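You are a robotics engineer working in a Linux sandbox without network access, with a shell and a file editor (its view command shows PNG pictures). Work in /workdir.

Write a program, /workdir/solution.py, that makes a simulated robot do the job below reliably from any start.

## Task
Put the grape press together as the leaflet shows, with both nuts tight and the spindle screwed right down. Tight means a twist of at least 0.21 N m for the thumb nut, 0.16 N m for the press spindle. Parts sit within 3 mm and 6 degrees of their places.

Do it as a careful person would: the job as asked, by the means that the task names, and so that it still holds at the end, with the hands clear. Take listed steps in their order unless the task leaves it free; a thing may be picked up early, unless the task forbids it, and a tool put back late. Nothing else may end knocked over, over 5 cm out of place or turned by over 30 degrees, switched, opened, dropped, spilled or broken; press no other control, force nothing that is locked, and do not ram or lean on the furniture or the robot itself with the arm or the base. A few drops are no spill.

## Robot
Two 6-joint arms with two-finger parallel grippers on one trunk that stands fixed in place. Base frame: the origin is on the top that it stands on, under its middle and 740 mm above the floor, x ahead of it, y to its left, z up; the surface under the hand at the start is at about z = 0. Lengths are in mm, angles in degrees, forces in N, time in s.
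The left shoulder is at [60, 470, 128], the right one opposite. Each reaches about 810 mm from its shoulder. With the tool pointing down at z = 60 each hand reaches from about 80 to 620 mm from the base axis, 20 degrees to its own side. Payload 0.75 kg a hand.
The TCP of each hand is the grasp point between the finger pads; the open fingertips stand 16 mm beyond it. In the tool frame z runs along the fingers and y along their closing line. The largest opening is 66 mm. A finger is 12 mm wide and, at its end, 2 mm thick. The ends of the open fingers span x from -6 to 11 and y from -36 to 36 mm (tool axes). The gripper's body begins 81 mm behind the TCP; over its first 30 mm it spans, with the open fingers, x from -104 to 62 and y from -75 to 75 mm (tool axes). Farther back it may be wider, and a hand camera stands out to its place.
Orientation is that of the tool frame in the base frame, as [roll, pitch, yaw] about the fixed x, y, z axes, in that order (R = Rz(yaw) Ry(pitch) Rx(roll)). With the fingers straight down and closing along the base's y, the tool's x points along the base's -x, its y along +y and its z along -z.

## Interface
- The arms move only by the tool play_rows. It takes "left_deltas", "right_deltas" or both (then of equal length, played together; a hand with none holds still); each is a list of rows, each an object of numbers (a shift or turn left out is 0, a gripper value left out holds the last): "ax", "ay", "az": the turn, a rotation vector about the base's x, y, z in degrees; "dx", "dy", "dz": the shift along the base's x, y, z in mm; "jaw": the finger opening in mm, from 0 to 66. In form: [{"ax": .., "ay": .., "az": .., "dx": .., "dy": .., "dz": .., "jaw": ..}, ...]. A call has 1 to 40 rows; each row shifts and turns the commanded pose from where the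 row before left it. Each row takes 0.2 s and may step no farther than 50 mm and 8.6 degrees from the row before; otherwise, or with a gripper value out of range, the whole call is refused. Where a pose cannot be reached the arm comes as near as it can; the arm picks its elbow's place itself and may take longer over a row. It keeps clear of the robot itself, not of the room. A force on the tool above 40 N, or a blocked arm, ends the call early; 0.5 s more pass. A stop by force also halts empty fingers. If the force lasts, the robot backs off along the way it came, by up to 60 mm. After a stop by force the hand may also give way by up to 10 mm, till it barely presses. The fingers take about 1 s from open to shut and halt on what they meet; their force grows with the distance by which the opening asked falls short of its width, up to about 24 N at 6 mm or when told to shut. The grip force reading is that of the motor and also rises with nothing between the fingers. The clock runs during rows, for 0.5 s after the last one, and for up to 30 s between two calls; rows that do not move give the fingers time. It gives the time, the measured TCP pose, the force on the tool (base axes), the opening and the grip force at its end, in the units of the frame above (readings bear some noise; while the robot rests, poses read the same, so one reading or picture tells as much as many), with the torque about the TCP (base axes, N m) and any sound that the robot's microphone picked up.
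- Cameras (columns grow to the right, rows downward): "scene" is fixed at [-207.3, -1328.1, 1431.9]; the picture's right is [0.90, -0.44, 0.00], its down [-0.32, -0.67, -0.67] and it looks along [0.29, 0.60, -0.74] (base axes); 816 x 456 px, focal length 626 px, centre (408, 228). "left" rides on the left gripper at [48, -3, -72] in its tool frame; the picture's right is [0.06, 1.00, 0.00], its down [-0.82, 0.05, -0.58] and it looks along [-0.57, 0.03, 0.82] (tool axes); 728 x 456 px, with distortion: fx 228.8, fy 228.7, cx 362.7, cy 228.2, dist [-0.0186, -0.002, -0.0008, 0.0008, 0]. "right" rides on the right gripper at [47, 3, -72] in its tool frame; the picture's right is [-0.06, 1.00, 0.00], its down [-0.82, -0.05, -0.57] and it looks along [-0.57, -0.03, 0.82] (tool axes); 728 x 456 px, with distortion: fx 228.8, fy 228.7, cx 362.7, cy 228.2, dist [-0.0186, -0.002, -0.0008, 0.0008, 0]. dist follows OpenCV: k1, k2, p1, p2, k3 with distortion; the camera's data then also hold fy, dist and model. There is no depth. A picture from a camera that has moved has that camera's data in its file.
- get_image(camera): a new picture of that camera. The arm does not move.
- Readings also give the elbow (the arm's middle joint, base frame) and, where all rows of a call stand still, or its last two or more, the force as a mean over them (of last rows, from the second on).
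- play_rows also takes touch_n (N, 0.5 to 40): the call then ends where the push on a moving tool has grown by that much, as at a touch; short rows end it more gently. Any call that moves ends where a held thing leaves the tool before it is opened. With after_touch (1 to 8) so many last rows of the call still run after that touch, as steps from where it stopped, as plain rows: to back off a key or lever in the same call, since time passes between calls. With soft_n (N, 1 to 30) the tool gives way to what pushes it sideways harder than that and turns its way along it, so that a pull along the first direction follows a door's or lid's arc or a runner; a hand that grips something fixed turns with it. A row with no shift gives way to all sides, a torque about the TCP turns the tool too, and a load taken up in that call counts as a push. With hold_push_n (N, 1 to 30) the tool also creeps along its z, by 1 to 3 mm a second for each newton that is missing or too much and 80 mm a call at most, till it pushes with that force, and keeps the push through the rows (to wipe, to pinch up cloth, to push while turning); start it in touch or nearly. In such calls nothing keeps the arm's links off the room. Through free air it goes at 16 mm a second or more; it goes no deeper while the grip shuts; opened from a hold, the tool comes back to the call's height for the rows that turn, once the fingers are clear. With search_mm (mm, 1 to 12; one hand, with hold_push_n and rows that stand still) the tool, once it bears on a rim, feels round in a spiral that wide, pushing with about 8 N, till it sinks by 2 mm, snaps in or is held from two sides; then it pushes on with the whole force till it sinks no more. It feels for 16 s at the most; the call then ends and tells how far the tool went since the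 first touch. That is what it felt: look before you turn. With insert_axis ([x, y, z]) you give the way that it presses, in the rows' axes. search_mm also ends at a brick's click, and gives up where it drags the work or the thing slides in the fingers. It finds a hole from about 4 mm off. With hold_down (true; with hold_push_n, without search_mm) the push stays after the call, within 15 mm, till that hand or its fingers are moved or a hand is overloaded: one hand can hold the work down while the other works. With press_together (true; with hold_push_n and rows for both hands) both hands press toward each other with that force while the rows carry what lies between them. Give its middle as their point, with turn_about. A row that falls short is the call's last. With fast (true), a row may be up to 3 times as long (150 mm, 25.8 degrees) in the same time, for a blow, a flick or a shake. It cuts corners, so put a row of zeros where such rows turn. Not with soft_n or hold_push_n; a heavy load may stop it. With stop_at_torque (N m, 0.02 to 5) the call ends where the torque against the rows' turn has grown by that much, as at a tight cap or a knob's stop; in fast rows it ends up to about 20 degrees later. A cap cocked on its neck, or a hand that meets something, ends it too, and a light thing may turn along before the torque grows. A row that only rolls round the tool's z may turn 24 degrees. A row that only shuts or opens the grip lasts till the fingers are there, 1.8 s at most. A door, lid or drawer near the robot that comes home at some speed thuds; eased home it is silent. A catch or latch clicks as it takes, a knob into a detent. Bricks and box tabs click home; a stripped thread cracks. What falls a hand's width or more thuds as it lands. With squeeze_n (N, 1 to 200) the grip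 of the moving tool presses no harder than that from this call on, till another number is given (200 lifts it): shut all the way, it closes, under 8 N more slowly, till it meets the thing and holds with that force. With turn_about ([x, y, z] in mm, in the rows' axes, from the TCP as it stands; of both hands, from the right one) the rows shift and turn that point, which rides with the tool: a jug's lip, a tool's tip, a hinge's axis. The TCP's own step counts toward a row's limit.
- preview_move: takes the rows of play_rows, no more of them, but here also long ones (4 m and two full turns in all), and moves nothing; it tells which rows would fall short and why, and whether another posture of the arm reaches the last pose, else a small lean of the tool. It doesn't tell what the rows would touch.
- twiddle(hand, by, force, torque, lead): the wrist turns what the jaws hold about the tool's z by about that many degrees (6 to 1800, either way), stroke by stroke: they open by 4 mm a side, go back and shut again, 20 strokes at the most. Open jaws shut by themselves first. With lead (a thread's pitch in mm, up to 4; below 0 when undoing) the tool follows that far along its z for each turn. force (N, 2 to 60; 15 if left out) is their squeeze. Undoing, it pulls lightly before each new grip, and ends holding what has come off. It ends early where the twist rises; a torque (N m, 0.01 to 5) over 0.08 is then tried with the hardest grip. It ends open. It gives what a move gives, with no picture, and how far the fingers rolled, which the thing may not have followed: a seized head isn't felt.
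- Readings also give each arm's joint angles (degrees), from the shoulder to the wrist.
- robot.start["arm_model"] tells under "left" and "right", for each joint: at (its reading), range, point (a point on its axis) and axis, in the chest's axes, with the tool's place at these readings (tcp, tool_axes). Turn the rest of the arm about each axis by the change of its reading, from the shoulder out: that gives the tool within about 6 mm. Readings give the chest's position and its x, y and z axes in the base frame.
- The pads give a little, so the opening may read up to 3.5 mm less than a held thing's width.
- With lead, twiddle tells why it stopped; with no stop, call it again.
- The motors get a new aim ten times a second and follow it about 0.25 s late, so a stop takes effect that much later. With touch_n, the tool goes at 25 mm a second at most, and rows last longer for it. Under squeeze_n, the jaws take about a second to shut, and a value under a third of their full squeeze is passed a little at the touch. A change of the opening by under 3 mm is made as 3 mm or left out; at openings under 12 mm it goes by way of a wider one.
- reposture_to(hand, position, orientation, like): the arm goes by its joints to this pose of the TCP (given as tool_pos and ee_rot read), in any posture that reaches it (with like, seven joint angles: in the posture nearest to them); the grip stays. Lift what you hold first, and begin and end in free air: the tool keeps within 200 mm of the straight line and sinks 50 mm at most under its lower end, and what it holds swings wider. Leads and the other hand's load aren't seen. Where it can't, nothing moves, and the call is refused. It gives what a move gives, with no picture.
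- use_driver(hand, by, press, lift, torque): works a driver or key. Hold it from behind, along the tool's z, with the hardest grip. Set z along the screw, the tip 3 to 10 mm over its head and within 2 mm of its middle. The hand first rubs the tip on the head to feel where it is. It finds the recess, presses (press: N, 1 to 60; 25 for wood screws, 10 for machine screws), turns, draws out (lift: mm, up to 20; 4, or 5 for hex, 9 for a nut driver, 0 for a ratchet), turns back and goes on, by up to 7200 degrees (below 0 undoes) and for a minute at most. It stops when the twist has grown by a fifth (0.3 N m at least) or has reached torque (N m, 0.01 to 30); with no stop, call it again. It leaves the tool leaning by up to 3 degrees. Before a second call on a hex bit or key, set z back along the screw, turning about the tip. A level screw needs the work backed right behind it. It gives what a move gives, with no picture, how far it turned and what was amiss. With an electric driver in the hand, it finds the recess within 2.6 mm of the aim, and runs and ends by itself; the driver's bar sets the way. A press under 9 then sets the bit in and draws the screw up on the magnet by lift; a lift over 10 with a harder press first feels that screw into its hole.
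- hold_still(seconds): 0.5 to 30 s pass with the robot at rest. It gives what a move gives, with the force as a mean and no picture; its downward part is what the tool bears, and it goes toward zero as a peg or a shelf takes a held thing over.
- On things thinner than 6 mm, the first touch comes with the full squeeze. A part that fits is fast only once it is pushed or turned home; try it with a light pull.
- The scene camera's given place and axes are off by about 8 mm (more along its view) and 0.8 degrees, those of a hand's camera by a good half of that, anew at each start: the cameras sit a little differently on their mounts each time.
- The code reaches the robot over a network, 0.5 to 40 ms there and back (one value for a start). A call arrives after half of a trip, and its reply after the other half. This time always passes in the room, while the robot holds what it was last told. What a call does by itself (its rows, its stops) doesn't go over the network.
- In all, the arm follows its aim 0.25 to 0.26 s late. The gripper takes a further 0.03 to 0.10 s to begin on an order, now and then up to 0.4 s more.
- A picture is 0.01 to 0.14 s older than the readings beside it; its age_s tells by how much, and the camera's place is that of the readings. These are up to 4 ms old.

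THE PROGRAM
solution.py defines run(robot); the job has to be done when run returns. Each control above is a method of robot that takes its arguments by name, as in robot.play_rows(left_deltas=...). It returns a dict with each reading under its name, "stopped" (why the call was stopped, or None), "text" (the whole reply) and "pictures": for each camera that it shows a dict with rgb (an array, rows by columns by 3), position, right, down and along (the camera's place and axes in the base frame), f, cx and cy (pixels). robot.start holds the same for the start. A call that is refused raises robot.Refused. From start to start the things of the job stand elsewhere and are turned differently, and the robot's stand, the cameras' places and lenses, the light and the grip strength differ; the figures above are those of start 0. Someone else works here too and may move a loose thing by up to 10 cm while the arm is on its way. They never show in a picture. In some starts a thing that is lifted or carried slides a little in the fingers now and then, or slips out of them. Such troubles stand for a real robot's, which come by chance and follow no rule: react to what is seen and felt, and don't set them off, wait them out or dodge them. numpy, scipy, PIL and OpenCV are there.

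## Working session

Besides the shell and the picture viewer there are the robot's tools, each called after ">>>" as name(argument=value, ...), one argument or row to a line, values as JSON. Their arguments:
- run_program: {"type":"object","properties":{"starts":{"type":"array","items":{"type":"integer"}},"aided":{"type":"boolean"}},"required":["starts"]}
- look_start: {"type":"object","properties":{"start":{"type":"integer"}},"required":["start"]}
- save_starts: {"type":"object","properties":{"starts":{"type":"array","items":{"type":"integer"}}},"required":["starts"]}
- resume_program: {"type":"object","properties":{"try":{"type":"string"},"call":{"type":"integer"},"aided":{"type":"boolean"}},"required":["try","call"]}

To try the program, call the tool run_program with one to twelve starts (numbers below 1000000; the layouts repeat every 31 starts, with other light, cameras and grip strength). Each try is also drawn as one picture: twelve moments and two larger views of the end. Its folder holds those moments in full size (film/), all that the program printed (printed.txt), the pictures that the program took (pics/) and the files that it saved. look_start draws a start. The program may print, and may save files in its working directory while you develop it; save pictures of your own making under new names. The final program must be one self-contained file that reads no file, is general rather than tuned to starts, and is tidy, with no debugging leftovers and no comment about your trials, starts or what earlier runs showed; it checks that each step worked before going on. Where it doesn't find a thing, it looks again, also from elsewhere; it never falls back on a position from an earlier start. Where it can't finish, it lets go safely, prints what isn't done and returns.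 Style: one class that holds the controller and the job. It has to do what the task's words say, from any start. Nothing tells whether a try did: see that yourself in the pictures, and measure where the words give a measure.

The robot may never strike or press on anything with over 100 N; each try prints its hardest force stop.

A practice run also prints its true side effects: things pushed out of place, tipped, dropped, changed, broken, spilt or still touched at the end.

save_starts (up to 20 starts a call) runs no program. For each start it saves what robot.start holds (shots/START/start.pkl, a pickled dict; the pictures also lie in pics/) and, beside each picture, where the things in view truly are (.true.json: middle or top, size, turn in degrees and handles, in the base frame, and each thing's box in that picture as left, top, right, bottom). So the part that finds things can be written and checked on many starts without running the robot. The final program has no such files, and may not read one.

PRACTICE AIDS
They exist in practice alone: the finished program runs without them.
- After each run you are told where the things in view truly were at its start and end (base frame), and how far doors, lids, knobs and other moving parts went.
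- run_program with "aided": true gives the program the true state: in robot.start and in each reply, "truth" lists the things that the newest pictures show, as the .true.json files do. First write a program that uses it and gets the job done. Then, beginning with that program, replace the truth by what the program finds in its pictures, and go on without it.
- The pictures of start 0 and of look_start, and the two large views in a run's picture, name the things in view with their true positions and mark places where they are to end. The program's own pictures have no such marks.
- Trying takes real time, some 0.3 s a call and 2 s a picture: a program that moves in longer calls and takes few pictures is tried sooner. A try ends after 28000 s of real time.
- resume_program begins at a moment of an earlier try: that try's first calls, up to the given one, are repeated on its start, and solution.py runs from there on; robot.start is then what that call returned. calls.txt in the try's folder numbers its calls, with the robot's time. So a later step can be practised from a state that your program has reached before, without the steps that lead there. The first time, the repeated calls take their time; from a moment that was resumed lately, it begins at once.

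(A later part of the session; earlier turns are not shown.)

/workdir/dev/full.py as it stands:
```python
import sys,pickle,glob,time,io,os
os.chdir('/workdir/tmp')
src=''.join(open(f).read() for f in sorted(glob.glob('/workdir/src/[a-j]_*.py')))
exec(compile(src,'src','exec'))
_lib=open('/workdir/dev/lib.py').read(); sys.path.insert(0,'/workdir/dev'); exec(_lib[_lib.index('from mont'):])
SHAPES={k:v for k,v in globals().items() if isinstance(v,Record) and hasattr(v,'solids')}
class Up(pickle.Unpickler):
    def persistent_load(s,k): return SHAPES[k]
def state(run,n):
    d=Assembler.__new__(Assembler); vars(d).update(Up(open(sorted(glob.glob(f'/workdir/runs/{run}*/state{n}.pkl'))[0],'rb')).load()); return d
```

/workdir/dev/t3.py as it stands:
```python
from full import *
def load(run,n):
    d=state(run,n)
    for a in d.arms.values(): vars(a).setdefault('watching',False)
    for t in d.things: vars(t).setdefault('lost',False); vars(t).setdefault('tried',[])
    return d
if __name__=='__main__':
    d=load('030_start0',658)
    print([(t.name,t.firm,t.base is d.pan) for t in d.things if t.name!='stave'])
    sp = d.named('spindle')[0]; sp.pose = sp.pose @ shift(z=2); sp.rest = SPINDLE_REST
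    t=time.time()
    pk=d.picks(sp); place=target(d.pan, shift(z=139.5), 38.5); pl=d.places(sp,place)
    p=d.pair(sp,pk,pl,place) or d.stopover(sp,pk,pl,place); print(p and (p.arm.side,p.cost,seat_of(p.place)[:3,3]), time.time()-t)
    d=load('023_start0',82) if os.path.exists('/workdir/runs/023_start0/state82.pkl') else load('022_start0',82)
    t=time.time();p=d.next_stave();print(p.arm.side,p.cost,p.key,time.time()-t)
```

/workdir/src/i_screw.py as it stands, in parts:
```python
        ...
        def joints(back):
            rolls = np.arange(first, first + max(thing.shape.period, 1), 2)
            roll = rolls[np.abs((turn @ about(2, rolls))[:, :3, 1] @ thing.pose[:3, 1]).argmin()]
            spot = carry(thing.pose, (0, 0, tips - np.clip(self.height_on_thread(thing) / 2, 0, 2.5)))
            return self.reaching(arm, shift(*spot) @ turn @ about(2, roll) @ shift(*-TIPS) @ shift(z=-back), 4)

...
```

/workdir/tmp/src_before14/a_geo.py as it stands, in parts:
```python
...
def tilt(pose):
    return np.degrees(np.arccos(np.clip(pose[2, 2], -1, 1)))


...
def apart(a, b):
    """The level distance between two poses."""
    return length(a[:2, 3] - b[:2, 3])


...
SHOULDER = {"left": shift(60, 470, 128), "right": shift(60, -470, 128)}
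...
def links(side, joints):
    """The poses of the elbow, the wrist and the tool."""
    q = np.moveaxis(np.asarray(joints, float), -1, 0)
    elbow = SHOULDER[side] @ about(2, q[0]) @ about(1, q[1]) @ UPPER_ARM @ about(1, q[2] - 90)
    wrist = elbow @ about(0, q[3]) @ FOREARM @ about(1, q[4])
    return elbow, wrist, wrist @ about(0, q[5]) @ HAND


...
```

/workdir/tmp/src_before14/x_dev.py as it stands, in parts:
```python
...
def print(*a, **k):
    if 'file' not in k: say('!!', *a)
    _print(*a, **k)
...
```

>>> run_program(
  starts=[23,54,85,116],
  aided=true,
)

```text
start 23: the program ran to its end; ended at 536 s after 307 calls; force stops 0; side effects: none; picture: runs/052_start23/film.png
truly, at the start (base frame, mm): grape press pan middle [290.0, -142.0, 94.0], turned -178.0 degrees; drain board middle [509.0, -231.0, 17.0], turned 173.0 degrees; oak stave middle [237.0, 196.0, 51.0], turned -90.0 degrees; oak stave middle [237.0, 150.0, 51.0], turned -90.0 degrees; oak stave middle [236.0, 104.0, 51.0], turned -90.0 degrees; oak stave middle [291.0, 196.0, 51.0], turned -90.0 degrees; oak stave middle [291.0, 150.0, 51.0], turned -90.0 degrees; oak stave middle [290.0, 104.0, 51.0], turned -90.0 degrees; oak stave middle [273.0, -309.0, 51.0], turned -91.0 degrees; oak stave middle [272.0, -355.0, 51.0], turned -91.0 degrees; oak stave middle [270.0, -401.0, 51.0], turned -91.0 degrees; oak stave middle [327.0, -311.0, 51.0], turned -91.0 degrees; oak stave middle [326.0, -357.0, 51.0], turned -91.0 degrees; oak stave middle [324.0, -403.0, 51.0], turned -91.0 degrees; basket hoop middle [447.0, 112.0, 9.0], turned 25.0 degrees; pressing plate middle [510.0, -449.0, 43.0], turned -96.0 degrees
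truly, at the end (base frame, mm): grape press pan middle [291.0, -143.0, 94.0], turned -177.0 degrees; drain board middle [509.0, -231.0, 17.0], turned 173.0 degrees; oak stave middle [237.0, 196.0, 51.0], turned -90.0 degrees; oak stave middle [237.0, 150.0, 51.0], turned -90.0 degrees; oak stave middle [236.0, 104.0, 51.0], turned -90.0 degrees; oak stave middle [291.0, 196.0, 51.0], turned -90.0 degrees; oak stave middle [291.0, 150.0, 51.0], turned -90.0 degrees; oak stave middle [290.0, 104.0, 51.0], turned -90.0 degrees; oak stave middle [273.0, -309.0, 51.0], turned -91.0 degrees; oak stave middle [272.0, -355.0, 51.0], turned -91.0 degrees; oak stave middle [270.0, -401.0, 51.0], turned -91.0 degrees; oak stave middle [327.0, -311.0, 51.0], turned -91.0 degrees; oak stave middle [326.0, -357.0, 51.0], turned -91.0 degrees; oak stave middle [324.0, -403.0, 51.0], turned -91.0 degrees; basket hoop middle [293.0, -153.0, 49.0], turned 80.0 degrees; pressing plate middle [510.0, -449.0, 43.0], turned -96.0 degrees
Setback: the arm was stopped on its way.
Fitted: 1 x beam.

start 54: the program ran to its end; ended at 713 s after 414 calls; force stops 4, the hardest at 40 N; side effects: none; picture: runs/052_start54/film.png
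truly, at the start (base frame, mm): grape press pan middle [290.0, -142.0, 94.0], turned -178.0 degrees; drain board middle [509.0, -231.0, 17.0], turned 173.0 degrees; oak stave middle [237.0, 196.0, 51.0], turned -90.0 degrees; oak stave middle [237.0, 150.0, 51.0], turned -90.0 degrees; oak stave middle [236.0, 104.0, 51.0], turned -90.0 degrees; oak stave middle [291.0, 196.0, 51.0], turned -90.0 degrees; oak stave middle [291.0, 150.0, 51.0], turned -90.0 degrees; oak stave middle [290.0, 104.0, 51.0], turned -90.0 degrees; oak stave middle [273.0, -309.0, 51.0], turned -91.0 degrees; oak stave middle [272.0, -355.0, 51.0], turned -91.0 degrees; oak stave middle [270.0, -401.0, 51.0], turned -91.0 degrees; oak stave middle [327.0, -311.0, 51.0], turned -91.0 degrees; oak stave middle [326.0, -357.0, 51.0], turned -91.0 degrees; oak stave middle [324.0, -403.0, 51.0], turned -91.0 degrees; basket hoop middle [447.0, 112.0, 9.0], turned 25.0 degrees; pressing plate middle [510.0, -449.0, 43.0], turned -96.0 degrees
truly, at the end (base frame, mm): grape press pan middle [290.0, -142.0, 94.0], turned -178.0 degrees; drain board middle [509.0, -231.0, 17.0], turned 173.0 degrees; oak stave middle [237.0, 196.0, 51.0], turned -90.0 degrees; oak stave middle [237.0, 150.0, 51.0], turned -90.0 degrees; oak stave middle [236.0, 104.0, 51.0], turned -90.0 degrees; oak stave middle [291.0, 196.0, 51.0], turned -90.0 degrees; oak stave middle [291.0, 150.0, 51.0], turned -90.0 degrees; oak stave middle [290.0, 104.0, 51.0], turned -90.0 degrees; oak stave middle [273.0, -309.0, 51.0], turned -91.0 degrees; oak stave middle [272.0, -355.0, 51.0], turned -91.0 degrees; oak stave middle [270.0, -401.0, 51.0], turned -91.0 degrees; oak stave middle [327.0, -311.0, 51.0], turned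 -91.0 degrees; oak stave middle [326.0, -357.0, 51.0], turned -91.0 degrees; oak stave middle [324.0, -403.0, 51.0], turned -91.0 degrees; basket hoop middle [292.0, -152.0, 49.0], turned -1.0 degrees; pressing plate middle [510.0, -449.0, 43.0], turned -96.0 degrees
Setback: the hoop has moved.
Setback: the arm was stopped on its way.
Setback: the arm was stopped on its way.
Setback: the arm was stopped on its way.
Setback: the arm was stopped on its way.
Fitted: 1 x beam.

start 85: the program ran to its end; ended at 286 s after 151 calls; force stops 6, the hardest at 40 N; side effects: gp beam is still touched; picture: runs/052_start85/film.png
truly, at the start (base frame, mm): grape press pan middle [290.0, -142.0, 94.0], turned -178.0 degrees; drain board middle [509.0, -231.0, 17.0], turned 173.0 degrees; oak stave middle [237.0, 196.0, 51.0], turned -90.0 degrees; oak stave middle [237.0, 150.0, 51.0], turned -90.0 degrees; oak stave middle [236.0, 104.0, 51.0], turned -90.0 degrees; oak stave middle [291.0, 196.0, 51.0], turned -90.0 degrees; oak stave middle [291.0, 150.0, 51.0], turned -90.0 degrees; oak stave middle [290.0, 104.0, 51.0], turned -90.0 degrees; oak stave middle [273.0, -309.0, 51.0], turned -91.0 degrees; oak stave middle [272.0, -355.0, 51.0], turned -91.0 degrees; oak stave middle [270.0, -401.0, 51.0], turned -91.0 degrees; oak stave middle [327.0, -311.0, 51.0], turned -91.0 degrees; oak stave middle [326.0, -357.0, 51.0], turned -91.0 degrees; oak stave middle [324.0, -403.0, 51.0], turned -91.0 degrees; basket hoop middle [447.0, 112.0, 9.0], turned 25.0 degrees; pressing plate middle [510.0, -449.0, 43.0], turned -96.0 degrees
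truly, at the end (base frame, mm): grape press pan middle [290.0, -142.0, 94.0], turned -178.0 degrees; drain board middle [509.0, -231.0, 17.0], turned 173.0 degrees; oak stave middle [237.0, 196.0, 51.0], turned -90.0 degrees; oak stave middle [237.0, 150.0, 51.0], turned -90.0 degrees; oak stave middle [236.0, 104.0, 51.0], turned -90.0 degrees; oak stave middle [291.0, 196.0, 51.0], turned -90.0 degrees; oak stave middle [291.0, 150.0, 51.0], turned -90.0 degrees; oak stave middle [290.0, 104.0, 51.0], turned -90.0 degrees; oak stave middle [273.0, -309.0, 51.0], turned -91.0 degrees; oak stave middle [272.0, -355.0, 51.0], turned -91.0 degrees; oak stave middle [270.0, -401.0, 51.0], turned -91.0 degrees; oak stave middle [327.0, -311.0, 51.0], turned -91.0 degrees; oak stave middle [326.0, -357.0, 51.0], turned -91.0 degrees; oak stave middle [324.0, -403.0, 51.0], turned -91.0 degrees; basket hoop middle [289.0, -151.0, 49.0], turned 33.0 degrees; pressing plate middle [510.0, -449.0, 43.0], turned -96.0 degrees
FAILED 151 RuntimeError('the arm was stopped on its way')

start 116: the program ran to its end; ended at 296 s after 160 calls; force stops 8, the hardest at 40 N; side effects: gp beam is still touched; gp beam does not stay where it was left; picture: runs/052_start116/film.png
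truly, at the start (base frame, mm): grape press pan middle [290.0, -142.0, 94.0], turned -178.0 degrees; drain board middle [509.0, -231.0, 17.0], turned 173.0 degrees; oak stave middle [237.0, 196.0, 51.0], turned -90.0 degrees; oak stave middle [236.0, 150.0, 51.0], turned -90.0 degrees; oak stave middle [236.0, 104.0, 51.0], turned -90.0 degrees; oak stave middle [291.0, 196.0, 51.0], turned -90.0 degrees; oak stave middle [290.0, 150.0, 51.0], turned -90.0 degrees; oak stave middle [290.0, 104.0, 51.0], turned -90.0 degrees; oak stave middle [273.0, -309.0, 51.0], turned -91.0 degrees; oak stave middle [272.0, -355.0, 51.0], turned -91.0 degrees; oak stave middle [271.0, -401.0, 51.0], turned -91.0 degrees; oak stave middle [327.0, -311.0, 51.0], turned -91.0 degrees; oak stave middle [326.0, -357.0, 51.0], turned -91.0 degrees; oak stave middle [325.0, -403.0, 51.0], turned -91.0 degrees; basket hoop middle [447.0, 112.0, 9.0], turned 25.0 degrees; pressing plate middle [511.0, -449.0, 43.0], turned -96.0 degrees
truly, at the end (base frame, mm): grape press pan middle [290.0, -142.0, 94.0], turned -178.0 degrees; drain board middle [509.0, -231.0, 17.0], turned 173.0 degrees; oak stave middle [237.0, 196.0, 51.0], turned -90.0 degrees; oak stave middle [236.0, 150.0, 51.0], turned -90.0 degrees; oak stave middle [236.0, 104.0, 51.0], turned -90.0 degrees; oak stave middle [291.0, 196.0, 51.0], turned -90.0 degrees; oak stave middle [290.0, 150.0, 51.0], turned -90.0 degrees; oak stave middle [290.0, 104.0, 51.0], turned -90.0 degrees; oak stave middle [273.0, -309.0, 51.0], turned -91.0 degrees; oak stave middle [272.0, -355.0, 51.0], turned -91.0 degrees; oak stave middle [271.0, -401.0, 51.0], turned -91.0 degrees; oak stave middle [327.0, -311.0, 51.0], turned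 -91.0 degrees; oak stave middle [326.0, -357.0, 51.0], turned -91.0 degrees; oak stave middle [325.0, -403.0, 51.0], turned -91.0 degrees; basket hoop middle [290.0, -150.0, 49.0], turned 29.0 degrees; pressing plate middle [511.0, -449.0, 43.0], turned -96.0 degrees
FAILED 160 RuntimeError('the arm was stopped on its way')
```

```bash
cd /workdir/runs; for s in 23 54 85 116; do echo "=== $s"; grep -v "^thing\|    fit\|^ *[0-9]* sight" 052_start$s/log.txt | cut -c1-230 | grep -v "^  File\|^    " | tail -32; done
```

```text
=== 23
254   height 32.2 of 38.0 off [-0.5 -1. ] F [-3.0, -4.9, -5.9] gap 32.0 q [56.8 82.1 53.9]
255   height 32.1 of 38.0 off [-0.2 -0.1] F [-8.9, -10.3, -1.5] gap 32.2 q [56.8 81.9 52.5]
256   height 31.5 of 38.0 off [ 0.6 -0.1] F [-4.8, -8.4, -5.0] gap 32.0 q [56.8 81.9 54.4]
257   height 29.2 of 38.0 off [ 0.2 -1.1] F [-3.1, -4.3, -3.1] gap 32.0 q [56.8 82.3 52.7]
258   height 28.6 of 38.0 off [ 1.8 -0.9] F [-6.8, -12.7, 1.1] gap 32.0 q [56.6 81.9 53.8]
259   height 26.9 of 38.0 off [ 2.1 -2. ] F [-1.6, -3.4, -4.2] gap 32.0 q [56.6 82.3 52.6]
260   height 25.7 of 38.0 off [ 2.  -1.1] F [-7.7, -13.1, -3.5] gap 32.0 q [56.6 82.1 52.6]
261   height 25.6 of 38.0 off [ 3.3 -0.9] F [-3.3, -9.5, -0.4] gap 32.0 q [56.7 82.  53.9]
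262   height 22.6 of 38.0 off [ 2.3 -2.2] F [-1.9, -4.6, -3.3] gap 32.0 q [56.4 82.3 52. ]
263   height 22.5 of 38.0 off [ 4.1 -0.8] F [-7.7, -15.2, 4.4] gap 32.2 q [56.6 81.9 54.6]
264   height 15.8 of 38.0 off [ 3.3 -2.4] F [-3.7, -6.9, -7.3] gap 32.0 q [56.5 82.3 51.8]
265   rubbed True
265   height 15.7 of 38.0 off [ 3.3 -2.3] F [1.2, 3.0, -1.6] gap 32.0 q [56.3 82.3 51.5]
266   height 2.0 of 38.0 off [ 4.5 -2.1] F [4.7, 9.9, 4.9] gap 32.0 q [55.8 73.8 53. ]
267   height 1.5 of 38.0 off [ 4.6 -1.9] F [-8.3, -7.4, 12.4] gap 32.0 q [55.9 73.7 53.2]
== beam call 272 t=489 cpu=96
!! Fitted: 1 x beam.
272 pick spindle right at [ 247.3 -532.4    7.7] w 9 tilt 51 cost 1.6 to [ 289.7 -155.1  138.7]
284   height 67.4 of 75.0 off [4.6 0.7] F [0.6, 0.2, -7.2] gap 9.4 q [ -9.8 111.5  81.6]
285   height 87.1 of 75.0 off [ 9.1 -0.1] F [4.3, -1.1, -5.0] gap 9.4 q [ -9.8 111.7  81.6]
285   gap 9.4
287   sight True grip change [ 0.1  0.3  0.5  5.5 -1.6  0.4] on base [ -4.3  -1.6 194.2  -1.1   4.   30.8] tilt 4.4
289   sight True grip change [ 0.3  0.2  0.4 -1.2 -1.6  0.1] on base [  4.6   5.4 184.8   2.4  -6.1  30. ] tilt 6.3
291   line_up 2 calls; miss [-0.3  0.4  0.2] ang [ 1.1 -0.4 -0.2] lead [ 0.1 -0.3 -0.1  0.2 -0.  -0.   0.  -0.1 -0.  -0.1  0.  -0.1]
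292   sight True grip change [ 0.3  0.3  0.2  5.4 -1.4  0.3] on base [ -5.6  -3.5 184.7  -2.7   7.2  29.5] tilt 7.8
296   line_up 4 calls; miss [ 0.1 -0.   0. ] ang [ 0.8 -0.4 -0.3] lead [-0.  -0.2 -0.2  0.1 -0.  -0.3  0.  -0.  -0.   0.3  0.1 -0. ]
297   sight True grip change [ 0.1  0.3  0.6  4.4 -1.7  0.3] on base [  1.2   0.8 184.9  -0.5  -0.5  29.9] tilt 0.9
299   line_up 2 calls; miss [0.4 0.  0.5] ang [ 1.2 -0.8  0. ] lead [-0.  -0.1 -0.1  0.2 -0.  -0.3  0.1 -0.  -0.   0.2  0.  -0.1]
300   height 31.1 of 38.5 off [0.3 0.5] F [0.8, -0.8, 0.7] gap 9.2 q [ 63.4  44.5 -42.2]
301   height -0.9 of 38.5 off [ 1.5 -0.2] F [-4.0, -0.9, 7.0] gap 9.4 q [ 63.1  38.3 -35.7]
== spindle call 306 t=535 cpu=102
== end call 307 t=535 cpu=102
=== 54
353   height 33.7 of 38.0 off [-2.5 -0.7] F [0.2, 1.4, -0.1] gap 31.7 q [52.4 87.1 48.6]
354   height 33.2 of 38.0 off [-0.8  1.2] F [-4.2, -3.3, 5.9] gap 31.7 q [52.4 86.5 48.5]
355   height 31.1 of 38.0 off [-1.9 -0.9] F [-4.4, -1.5, -7.5] gap 31.7 q [52.4 87.  48.7]
356   height 30.0 of 38.0 off [-1.   0.2] F [-6.6, -5.9, -0.6] gap 31.7 q [52.4 86.6 47.9]
357   height 29.5 of 38.0 off [-0.5  0.1] F [-4.3, -6.2, -2.5] gap 31.7 q [52.4 86.7 49.4]
358   height 27.4 of 38.0 off [-1.8 -0.7] F [-4.3, -2.3, -7.1] gap 31.7 q [52.3 87.2 47.9]
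359   height 26.7 of 38.0 off [-0.2  1.1] F [-2.4, -3.7, 5.3] gap 31.7 q [52.4 86.5 49. ]
360   height 24.2 of 38.0 off [-0.8 -0.8] F [-3.8, -2.0, -5.4] gap 31.7 q [52.2 87.  48.5]
361   height 22.9 of 38.0 off [-0.7  0.7] F [-7.0, -6.6, -0.1] gap 31.7 q [52.4 86.7 48.5]
362   height 20.5 of 38.0 off [-0.3  0.7] F [-6.4, -7.9, -2.4] gap 31.7 q [52.3 86.8 48.9]
363   height 16.7 of 38.0 off [-0.8 -0.2] F [-3.7, -3.0, -5.3] gap 31.7 q [52.2 87.3 47.9]
364   rubbed True
364   height 16.8 of 38.0 off [-0.7 -0.1] F [2.8, 4.3, -1.4] gap 31.7 q [52.2 87.3 47.9]
365   height 0.6 of 38.0 off [-1.4 -0. ] F [7.1, 10.4, 2.8] gap 31.7 q [52.2 79.1 48. ]
== beam call 373 t=664 cpu=121
!! Fitted: 1 x beam.
373 pick spindle right at [ 243.6 -532.8    7.3] w 9 tilt 54 cost 3.2 to [ 287.  -155.4  138.2]
383   height 69.0 of 75.0 off [ 2.6 -0.8] F [0.5, -0.5, -8.3] gap 9.2 q [ -15.5  111.4 -104.1]
384   height 86.5 of 75.0 off [ 5.8 -1. ] F [0.9, -1.1, -7.2] gap 9.2 q [ -15.5  111.6 -104.7]
384   gap 9.2
386   sight True grip change [-0.  -0.2 -0.6 -3.  -0.4 -0.1] on base [ -2.5   0.2 200.6  -1.6   2.4  74.7] tilt 2.9
388   sight True grip change [-0.3 -0.2  0.  -0.4 -0.9 -0.4] on base [  0.1   4.7 184.1   2.6  -2.   74.2] tilt 2.9
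394   line_up 6 calls; miss [0.1 0.5 0.9] ang [ 1.  -1.3  0.2] lead [-0.1  0.1 -0.1 -0.  -0.  -0.4  0.   0.3  0.1  0.4  0.1 -0. ]
395   sight True grip change [-0.5 -0.3  1.3 -3.4 -1.4 -0.5] on base [ -0.9  -3.9 185.9  -1.5   4.5  74.8] tilt 4.6
401   line_up 6 calls; miss [-0.5 -0.5 -1.2] ang [ 0.5 -0.8  0.2] lead [ 0.   0.  -0.2 -0.  -0.  -0.2  0.1  0.2  0.   0.2  0.  -0. ]
402   sight True grip change [ 0.  -0.1 -0.8 -3.1 -0.4 -0.1] on base [  3.2   1.7 185.9  -0.4   0.1  75.9] tilt 0.6
405   line_up 3 calls; miss [-0.4  0.2 -0.1] ang [ 0.7 -0.4 -0.1] lead [ 0.   0.  -0.2 -0.  -0.1 -0.1 -0.   0.2  0.   0.2  0.  -0. ]
406   height 35.1 of 38.5 off [0.3 1.7] F [-3.4, -4.1, -2.2] gap 9.2 q [43.4 42.1 36.2]
407   height 31.5 of 38.5 off [1.3 2.2] F [-3.5, -3.9, -1.7] gap 9.2 q [43.3 42.1 35.8]
408   height -1.2 of 38.5 off [1.4 1.6] F [-0.1, -1.2, 3.7] gap 9.2 q [43.5 35.5 28.1]
== spindle call 413 t=712 cpu=128
== end call 414 t=712 cpu=128
=== 85
== stopover call 120 t=245 cpu=76
elbows {('right', 3): np.float64(27.855226738740743), ('right', 10): np.float64(40.863375675208324)}
120 pick beam right at [413. 100.   0.] w 32 tilt 30 cost 10.5 to [ 283.7 -154.8  150.7]
138   height 29.0 of 27.0 off [ 0.3 -0.4] F [-3.6, -4.2, -7.4] gap 31.8 q [ 51.4  70.2 -54.1]
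139   height 39.7 of 27.0 off [3.  1.4] F [12.7, 16.3, -4.6] gap 31.8 q [ 51.4  70.5 -53.7]
139   gap 31.8
140 play_rows stopped in row 6 (right hand): the force on the tool passed its limit at 40 N (the reading | stops so far: 1, the hardest at 40 N stopped in row 6 (right hand): the force on the tool passed its limit at 40 N (the rea
HOVER failed the arm was stopped on its way [ 51.4  62.3  25.6  26.3  73.6 -54. ]
141 reposture_to  | stops so far: 1, the hardest at 40 N
142 play_rows stopped in row 7 (right hand): the force on the tool passed its limit at 40 N (the reading | stops so far: 2, the hardest at 40 N stopped in row 7 (right hand): the force on the tool passed its limit at 40 N (the rea
HOVER failed the arm was stopped on its way [ 51.4  61.9  25.7  25.7  77.3 -54.2]
143 reposture_to  | stops so far: 2, the hardest at 40 N
144 play_rows stopped in row 4 (right hand): the force on the tool passed its limit at 40 N (the reading | stops so far: 3, the hardest at 40 N stopped in row 4 (right hand): the force on the tool passed its limit at 40 N (the rea
HOVER failed the arm was stopped on its way [ 51.4  62.8  27.3  25.5  78.9 -54.6]
145 reposture_to  | stops so far: 3, the hardest at 40 N
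146 play_rows stopped in row 8 (right hand): the force on the tool passed its limit at 40 N (the reading | stops so far: 4, the hardest at 40 N stopped in row 8 (right hand): the force on the tool passed its limit at 40 N (the rea
SETBACK the arm was stopped on its way
146 RECOVER
== trouble call 146 t=279 cpu=77
149 play_rows stopped in row 8 (right hand): the force on the tool passed its limit at 40 N (the reading | stops so far: 5, the hardest at 40 N stopped in row 8 (right hand): the force on the tool passed its limit at 40 N (the rea
150 reposture_to  | stops so far: 5, the hardest at 40 N
151 play_rows stopped in row 9 (right hand): the force on the tool passed its limit at 40 N (the reading | stops so far: 6, the hardest at 40 N stopped in row 9 (right hand): the force on the tool passed its limit at 40 N (the rea
Traceback (most recent call last):
RuntimeError: the arm was stopped on its way

During handling of the above exception, another exception occurred:

Traceback (most recent call last):
RuntimeError: the arm was stopped on its way

!! FAILED 151 RuntimeError('the arm was stopped on its way')
== end call 151 t=286 cpu=78
=== 116
145 play_rows stopped in row 3 (right hand): the force on the tool passed its limit at 40 N (the reading | stops so far: 1, the hardest at 40 N stopped in row 3 (right hand): the force on the tool passed its limit at 40 N (the rea
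145   height 0.4 of 27.0 off [-2.3 -4.6] F [-3.6, -4.6, -4.3] gap 31.7 q [ 50.9  68.8 -54.5]
146 play_rows stopped in row 5 (right hand): the force on the tool passed its limit at 40 N (the reading | stops so far: 2, the hardest at 40 N stopped in row 5 (right hand): the force on the tool passed its limit at 40 N (the rea
146   height 5.9 of 27.0 off [-1.1 -4.9] F [7.1, 9.2, -2.0] gap 31.7 q [ 50.9  69.7 -54. ]
147   gap 31.7
148 reposture_to  | stops so far: 2, the hardest at 40 N
149 play_rows stopped in row 5 (right hand): the force on the tool passed its limit at 40 N (the reading | stops so far: 3, the hardest at 40 N stopped in row 5 (right hand): the force on the tool passed its limit at 40 N (the rea
HOVER failed the arm was stopped on its way [ 50.8  62.8  25.2  25.   75.6 -52.1]
150 reposture_to  | stops so far: 3, the hardest at 40 N
151 play_rows stopped in row 6 (right hand): the force on the tool passed its limit at 40 N (the reading | stops so far: 4, the hardest at 40 N stopped in row 6 (right hand): the force on the tool passed its limit at 40 N (the rea
HOVER failed the arm was stopped on its way [ 50.8  62.9  25.9  24.5  78.5 -52.1]
152 reposture_to  | stops so far: 4, the hardest at 40 N
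153 play_rows stopped in row 7 (right hand): the force on the tool passed its limit at 40 N (the reading | stops so far: 5, the hardest at 40 N stopped in row 7 (right hand): the force on the tool passed its limit at 40 N (the rea
HOVER failed the arm was stopped on its way [ 50.8  61.3  28.3  23.8  82.8 -52.6]
154 reposture_to  | stops so far: 5, the hardest at 40 N
155 play_rows stopped in row 6 (right hand): the force on the tool passed its limit at 40 N (the reading | stops so far: 6, the hardest at 40 N stopped in row 6 (right hand): the force on the tool passed its limit at 40 N (the rea
SETBACK the arm was stopped on its way
155 RECOVER
== trouble call 155 t=289 cpu=79
158 play_rows stopped in row 9 (right hand): the force on the tool passed its limit at 40 N (the reading | stops so far: 7, the hardest at 40 N stopped in row 9 (right hand): the force on the tool passed its limit at 40 N (the rea
159 reposture_to  | stops so far: 7, the hardest at 40 N
160 play_rows stopped in row 7 (right hand): the force on the tool passed its limit at 40 N (the reading | stops so far: 8, the hardest at 40 N stopped in row 7 (right hand): the force on the tool passed its limit at 40 N (the rea
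Traceback (most recent call last):
RuntimeError: the arm was stopped on its way

During handling of the above exception, another exception occurred:

Traceback (most recent call last):
RuntimeError: the arm was stopped on its way

!! FAILED 160 RuntimeError('the arm was stopped on its way')
== end call 160 t=296 cpu=80
```

```bash
cd /workdir; grep -n "JOINTS" src/x_dev.py | head -4; python - <<'E'
import pickle,numpy as np
np.set_printoptions(precision=1,suppress=True,linewidth=200)
for s,rng in ((85,(137,147)),(23,(140,150))):
    J=pickle.load(open(f'/workdir/runs/052_start{s}/joints.pkl','rb'))
    print(s,len(J),[type(x).__name__ for x in J[0]])
    if s==85:
      for j in J:
        if rng[0]<=j[0]<=rng[1]:
            print(j[0],*[ (np.array(x)[...,1:5].reshape(-1,4)[:9].round(1).tolist() if isinstance(x,(list,np.ndarray)) else x) for x in j[1:]],sep='\n   ')
E
grep -n "stopped in row" runs/052_start23/log.txt runs/052_start54/log.txt | cut -c1-120; grep -n "HOVER\|elbows\|pick beam" runs/052_start23/log.txt runs/052_start54/log.txt | cut -c1-200; grep -n "^MOST_TRIES" src/*.py
```

```text
49:        JOINTS.append(dict(n=s.robot.n, side=arm.side, q0=q0, a0=a0, aims=np.array(aims), a=arm.aim.copy(), q=arm.joints.copy(), ok=ok, held=arm.held and arm.held.name, F=r[arm.side + '_force'], T=r[arm.side + '_ft_torque'], opt=k)); return ok
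82:        n = len(JOINTS); r = super().lever(arm); P = inverse(s.pan.pose) @ s.tool(arm) @ shift(z=16)
83:        say(s.robot.n, '  lever', r, 'from', round(JOINTS[n]['a0'][5]), 'tips', P[:3, 3], ' '.join(f"{j['q'][5] - JOINTS[n]['a0'][5]:.1f}:{np.dot(j['T'], -links(arm.side, j['q'])[2][:3, 2]):.2f}" for j in JOINTS[n:])); return r
94:META = {}; JOINTS = []
85 94 ['str', 'str', 'str', 'str', 'str', 'str', 'str', 'str', 'str', 'str', 'str', 'str']
runs/052_start23/log.txt:22:113 play_rows stopped in row 8 (left hand): the held thing left the tool; the commanded pose
runs/052_start54/log.txt:100:303 play_rows stopped in row 7 (right hand): the force on the tool passed its limit at 40 N
runs/052_start54/log.txt:105:306 play_rows stopped in row 6 (right hand): the force on the tool passed its limit at 40 N
runs/052_start54/log.txt:110:309 play_rows stopped in row 7 (right hand): the force on the tool passed its limit at 40 N
runs/052_start54/log.txt:115:314 play_rows stopped in row 7 (right hand): the force on the tool passed its limit at 40 N
runs/052_start23/log.txt:56:148 pick beam left at [543.7 333.5  -0.9] w 32 tilt 1 cost 0.2 to [413. 100.   0.]
runs/052_start23/log.txt:67:elbows {('right', 3): np.float64(27.67837382916042), ('right', 10): np.float64(40.710810282581086)}
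runs/052_start23/log.txt:68:168 pick beam right at [413. 100.   0.] w 32 tilt 30 cost 10.7 to [ 285.8 -155.2  150.4]
runs/052_start23/log.txt:88:195 pick beam left at [415.  100.3  -0.8] w 32 tilt 9 cost 4.2 to [430. -10.   0.]
runs/052_start23/log.txt:98:213 pick beam right at [430. -10.   0.] w 32 tilt 10 cost 2.7 to [ 285.8 -155.2  150.4]
runs/052_start54/log.txt:51:219 pick beam left at [543.  334.2  -2. ] w 32 tilt 1 cost 0.2 to [413. 100.   0.]
runs/052_start54/log.txt:62:elbows {('right', 3): np.float64(27.837940126578918), ('right', 10): np.float64(40.85473886061614)}
runs/052_start54/log.txt:63:238 pick beam right at [413. 100.   0.] w 32 tilt 30 cost 10.7 to [ 286.1 -153.5  151.2]
runs/052_start54/log.txt:82:265 pick beam left at [412.4 102.6  -1.1] w 32 tilt 9 cost 7.4 to [410.  90.   0.]
runs/052_start54/log.txt:92:287 pick beam right at [410.  90.   0.] w 32 tilt 24 cost 6.2 to [ 286.1 -153.5  151.2]
runs/052_start54/log.txt:125:325 pick beam right at [430. -50.   0.] w 32 tilt 0 cost 1.1 to [ 286.1 -153.5  151.2]
src/e_hand.py:122:MOST_TRIES = 12   # in a row that bring no progress
src/s1.py:1:MOST_TRIES = 7
src/s5.py:1:MOST_TRIES = 5
src/s6.py:1:MOST_TRIES = 4
src/s7.py:1:MOST_TRIES = 4Traceback (most recent call last):
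  File "<stdin>", line 8, in <module>
KeyError: 0
```

```bash
cd /workdir; sed -n 68,72p runs/052_start23/log.txt | cut -c1-160; grep -n "SETBACK\|RECOVER" runs/052_start23/log.txt runs/052_start54/log.txt | cut -c1-160; sed -n 92,124p runs/052_start54/log.txt | cut -c1-150 | grep -v "    fit"; python - <<'E'
import pickle,numpy as np
np.set_printoptions(precision=1,suppress=True,linewidth=200)
for s,rng in ((85,(138,146)),(54,(300,322)),(116,(144,149))):
    J=pickle.load(open(f'/workdir/runs/052_start{s}/joints.pkl','rb')); print('start',s)
    for j in J:
        if rng[0]<=j['n']<=rng[1]:
            A=j['aims'][:,[1,2,4]]
            print(j['n'],j['ok'],'q0',j['q0'][[1,2,4]],'a0',j['a0'][[1,2,4]],'q',j['q'][[1,2,4]],'F',j['F'],'aims',' '.join('%.1f/%.1f'%(a[0],a[1]) for a in A[:11]),len(A))
E
```

```text
168 pick beam right at [413. 100.   0.] w 32 tilt 30 cost 10.7 to [ 285.8 -155.2  150.4]
    fit 171 group 0.87/0.82 d [ 2.6  0.9 -0.3  0.2 -0.1  0.9] at [414.3  97.6  -0.3]
    fit 178 BEAM 0.85/0.83 d [ 0.1  0.2 -0.7  0.  -0.1  0. ] at [414.1  97.7  -0.9]
    fit 188 BEAM 0.84/0.90 d [-1.1  0.1 -0.9 -0.1  0.3 -1.1] at [414.9 100.1  -0.9]
    fit 188 BEAM 0.58/0.84 d [ 1.6  1.   0.2  0.1  0.1 -1.2] at [410.3 127.6   0.2]
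runs/052_start23/log.txt:24:113 RECOVER
runs/052_start23/log.txt:84:SETBACK the fingers did not get round the beam
runs/052_start23/log.txt:85:194 RECOVER
runs/052_start54/log.txt:34:199 RECOVER
runs/052_start54/log.txt:78:SETBACK the fingers did not get round the beam
runs/052_start54/log.txt:79:264 RECOVER
runs/052_start54/log.txt:102:303 RECOVER
runs/052_start54/log.txt:107:306 RECOVER
runs/052_start54/log.txt:112:309 RECOVER
runs/052_start54/log.txt:117:314 RECOVER
287 pick beam right at [410.  90.   0.] w 32 tilt 24 cost 6.2 to [ 286.1 -153.5  151.2]
298   height 17.3 of 27.0 off [-0.2 -1.2] F [11.0, 14.1, -7.0] gap 31.9 q [ 52.1  67.5 136.2]
299   height 26.4 of 27.0 off [ 1.4 -0.2] F [2.0, 3.4, -10.1] gap 31.9 q [ 52.1  68.1 136.2]
300   height 23.5 of 27.0 off [0.9 0.2] F [19.8, 24.5, -6.0] gap 31.9 q [ 52.1  67.8 136. ]
301   height 21.9 of 27.0 off [ 0.7 -0.6] F [22.0, 25.4, -6.2] gap 31.9 q [ 52.1  67.6 136. ]
302   gap 31.9
303 play_rows stopped in row 7 (right hand): the force on the tool passed its limit at 40 N (the reading | stops so far: 1, the hardest at 40 N stoppe
!! Setback: the arm was stopped on its way.
303 RECOVER
== trouble call 303 t=546 cpu=115
305 reposture_to  | stops so far: 1, the hardest at 40 N
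306 play_rows stopped in row 6 (right hand): the force on the tool passed its limit at 40 N (the reading | stops so far: 2, the hardest at 40 N stoppe
!! Setback: the arm was stopped on its way.
306 RECOVER
== trouble call 306 t=549 cpu=116
308 reposture_to  | stops so far: 2, the hardest at 40 N
309 play_rows stopped in row 7 (right hand): the force on the tool passed its limit at 40 N (the reading | stops so far: 3, the hardest at 40 N stoppe
!! Setback: the arm was stopped on its way.
309 RECOVER
== trouble call 309 t=552 cpu=117
313 reposture_to  | stops so far: 3, the hardest at 40 N
314 play_rows stopped in row 7 (right hand): the force on the tool passed its limit at 40 N (the reading | stops so far: 4, the hardest at 40 N stoppe
!! Setback: the arm was stopped on its way.
314 RECOVER
== trouble call 314 t=559 cpu=117
316 reposture_to  | stops so far: 4, the hardest at 40 N
320   sight True grip change [ 1.  -0.1  0.1 -0.7  2.5 -0.1] on base  tilt 2.6
      truth {'name': 'grape press pan', 'centre': [290.0, -142.0, 94.0], 'yaw': -178.0, 'tilt': 0, 'foot_top_z': [0.0, 188.0]}
322   height -0.1 of 0 off [0.2 1. ] F [3.5, 8.4, 9.3] gap 31.9 q [ 55.7  71.2 -89.4]
== recovered call 325 t=588 cpu=118
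start 85
138 True q0 [62.9 29.4 65.9] a0 [61.8 29.2 66. ] q [62.2 25.3 70.2] F [-3.6, -4.2, -7.4] aims 61.8/27.5 59.1/26.3 59.1/24.8 59.1/24.2 59.1/24.0 5
139 True q0 [62.2 25.3 70.2] a0 [59.1 24.  70.2] q [61.9 24.  70.5] F [12.7, 16.3, -4.6] aims 58.5/24.0 58.3/24.0 58.1/24.0 57.9/24.0 4
140 False q0 [61.9 24.  70.5] a0 [57.9 24.  70.2] q [62.3 25.6 73.6] F [-8.3, -9.8, -2.8] aims 58.0/24.0 57.2/24.0 56.5/24.0 55.7/24.0 55.0/24.0 54.3/24.0 53.5/24.0 52.8/24.0 52.1/24.0 51.3/24.0 50.6/24.0 73
142 False q0 [62.3 25.9 73.6] a0 [60.5 24.6 73.9] q [61.9 25.7 77.3] F [-12.7, -15.5, -3.4] aims 58.4/24.6 57.7/24.6 56.9/24.4 56.2/24.4 55.5/24.4 54.7/24.4 54.0/24.4 53.3/24.4 52.6/24.3 51.8/24.3 51.1/24.3 81
144 False q0 [62.1 24.9 78. ] a0 [60.2 24.7 77.6] q [62.8 27.3 78.9] F [7.0, 7.0, 2.4] aims 58.2/24.7 57.5/24.7 56.7/24.7 56.0/23.4 55.2/23.4 54.5/23.4 53.8/23.3 53.0/23.3 52.3/23.3 51.5/23.2 50.8/23.2 81
146 False q0 [62.7 26.9 79.2] a0 [61.  26.2 79.2] q [61.9 25.6 84. ] F [1.3, 2.6, -1.2] aims 58.9/26.2 58.2/26.2 57.4/25.3 56.7/25.3 56.0/25.3 55.2/25.3 54.5/25.3 53.8/25.3 53.0/25.2 52.3/25.2 51.6/25.2 78
start 54
300 True q0 [58.  33.2 68.1] a0 [53.  33.  67.6] q [58.2 33.4 67.8] F [19.8, 24.5, -6.0] aims 54.1/33.0 53.9/33.0 53.6/33.0 53.4/33.0 4
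301 True q0 [58.2 33.4 67.8] a0 [53.4 33.1 67.6] q [58.1 33.8 67.6] F [22.0, 25.4, -6.2] aims 54.2/33.1 53.9/33.1 53.6/33.1 53.3/33.1 4
302 True q0 [58.1 33.8 67.6] a0 [53.3 33.1 67.6] q [57.9 33.1 68. ] F [19.5, 23.1, -5.7] aims 54.1/33.1 53.8/33.1 53.5/33.1 53.1/33.1 4
303 False q0 [57.9 33.1 68. ] a0 [53.1 33.1 67.6] q [57.7 32.5 73.8] F [0.2, 0.9, -1.8] aims 53.7/33.1 52.6/32.2 51.6/32.2 50.5/32.1 49.5/32.1 48.4/32.0 47.4/32.0 46.3/31.9 45.3/31.9 44.2/31.8 43.2/31.8 57
306 False q0 [57.8 32.2 73.9] a0 [55.5 32.1 73.8] q [57.7 32.6 75.8] F [5.4, 7.2, -1.8] aims 53.7/32.1 52.6/32.1 51.6/32.1 50.5/32.1 49.5/32.1 48.4/32.1 47.4/32.1 46.3/32.1 45.3/32.1 44.3/32.1 43.2/32.1 80
309 False q0 [57.9 32.4 75.9] a0 [55.6 32.2 75.8] q [57.6 32.  80.9] F [-12.9, -16.4, -5.3] aims 53.7/32.2 52.7/31.5 51.7/31.5 50.6/31.4 49.6/31.4 48.6/31.3 47.5/31.3 46.5/31.2 45.5/31.2 44.5/31.1 43.4/31.1 75
311 True q0 [57.6 32.  80.9] a0 [57.6 32.  80.9] q [57.5 32.3 80.3] F [1.4, 1.6, -5.9] aims 55.5/31.6 1
312 True q0 [57.5 32.3 80.3] a0 [55.5 31.7 80.9] q [55.4 24.  86.3] F [12.0, 15.8, -2.2] aims 53.7/31.3 53.2/30.9 52.8/30.3 52.4/29.7 52.1/29.0 51.9/28.1 51.8/27.0 51.8/26.6 51.8/26.5 9
314 False q0 [55.7 24.1 86.5] a0 [53.2 23.6 86.3] q [55.1 24.2 90.2] F [-11.0, -14.2, -6.1] aims 51.7/23.6 51.0/23.6 50.3/23.6 49.5/23.6 48.8/23.6 48.1/23.6 47.3/23.6 46.6/23.6 45.9/23.6 45.1/23.6 44.4/23.6 76
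319 True q0 [56.2 25.  89.7] a0 [53.  23.9 90.2] q [45.7 58.8 75. ] F [-3.2, -4.2, -2.4] aims 52.4/23.9 51.6/23.9 50.9/24.1 50.2/24.1 49.5/24.0 48.8/24.0 48.1/23.9 47.4/23.9 46.6/23.8 45.9/23.8 45.2/23.7 100
321 True q0 [45.7 58.8 75. ] a0 [44.8 58.2 74.9] q [45.6 59.6 72.5] F [9.4, 13.3, -3.8] aims 42.2/59.7 1
322 True q0 [45.6 59.6 72.5] a0 [42.2 59.7 72. ] q [46.3 60.  71.2] F [3.5, 8.4, 9.3] aims 45.0/59.5 45.3/59.8 45.6/60.1 45.7/60.2 45.7/60.2 5
start 116
144 True q0 [62.8 24.3 70.5] a0 [61.7 24.  70.3] q [63.  24.4 70.7] F [13.5, 17.3, -9.2] aims 58.0/24.0 57.7/24.0 57.4/24.0 57.1/24.0 4
145 False q0 [63.  24.4 70.7] a0 [57.1 24.1 70.3] q [63.1 27.5 68.8] F [-3.6, -4.6, -4.3] aims 58.1/24.1 57.7/24.1 57.4/24.1 57.0/24.1 4
146 False q0 [63.1 27.5 68.8] a0 [63.1 27.5 68.8] q [63.1 26.4 69.7] F [7.1, 9.2, -2.0] aims 57.9/27.5 57.1/27.5 56.3/27.5 55.5/27.5 4
147 True q0 [63.1 26.4 69.7] a0 [63.1 26.4 69.7] q [60.3 16.9 74.2] F [-0.3, -0.8, -1.4] aims 58.0/26.4 57.3/26.4 56.6/26.4 56.0/26.4 4
149 False q0 [61.9 22.7 74.2] a0 [57.6 23.5 74.1] q [62.8 25.2 75.6] F [6.6, 8.0, -2.3] aims 57.1/23.5 56.4/23.5 55.6/23.4 54.9/23.4 54.1/23.4 53.4/23.4 52.6/23.4 51.9/23.4 51.1/23.5 50.4/23.5 49.6/23.5 82
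```

```bash
cd /workdir/dev; cat > st.py <<'E'
from t3 import *
rows=[]
for D in sorted(glob.glob('/workdir/runs/0[45]*')):
    try: J=pickle.load(open(D+'/joints.pkl','rb'))
    except Exception: continue
    for j in J:
        if j['held'] in ('beam','hoop','pressing plate','spindle','drain board') and len(j['aims'])>12 and j['aims'][:14,1].min()<j['q0'][1]-8:
            T=links(j['side'],j['q0'])[2]
            rows.append((j['held'],round(j['q0'][2]),round(apart(T,SHOULDER[j['side']])),round(j['q0'][1]),round(180-tilt(T)),j['ok'] or j['q'][1]<j['q0'][1]-6,D[-11:],j['side'][0]))
for name in ('beam','hoop','pressing plate','spindle','drain board'):
    R=sorted(r for r in rows if r[0]==name and r[1]<62); print(name,len([r for r in rows if r[0]==name]))
    print('   ',' '.join(f"{r[1]}/{r[2]}/{r[3]}{r[7]}{'' if r[5] else '!!'}" for r in R[:60]))
E
python st.py
```

```text
beam 71
    23/667/62r!! 24/626/56r!! 24/628/61r!! 24/629/62r!! 24/644/63r!! 24/676/62r!! 25/492/37l 25/611/58r 25/613/56r 25/649/62r!! 25/654/63r!! 26/613/60r!! 26/661/62r!! 27/638/63r!! 28/624/61r!! 29/508/42l!! 30/606/51r!! 30/615/52r!! 31/508/42l!! 31/567/47r!! 31/584/51r!! 31/598/51r!! 32/637/58r!! 32/644/58r!! 33/556/46r!! 33/605/35l 33/661/58r!! 35/543/43r 35/600/54r 36/653/58r!! 41/623/52r!! 45/616/50r 52/566/31l 52/618/47r 53/565/46r 55/523/44r 55/588/46r 58/505/20l 58/549/42r 59/607/44r
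hoop 29
    47/577/47r 52/654/48r 57/551/42l 61/463/41l
pressing plate 10
    
spindle 16
    
drain board 20
    55/547/43r
```

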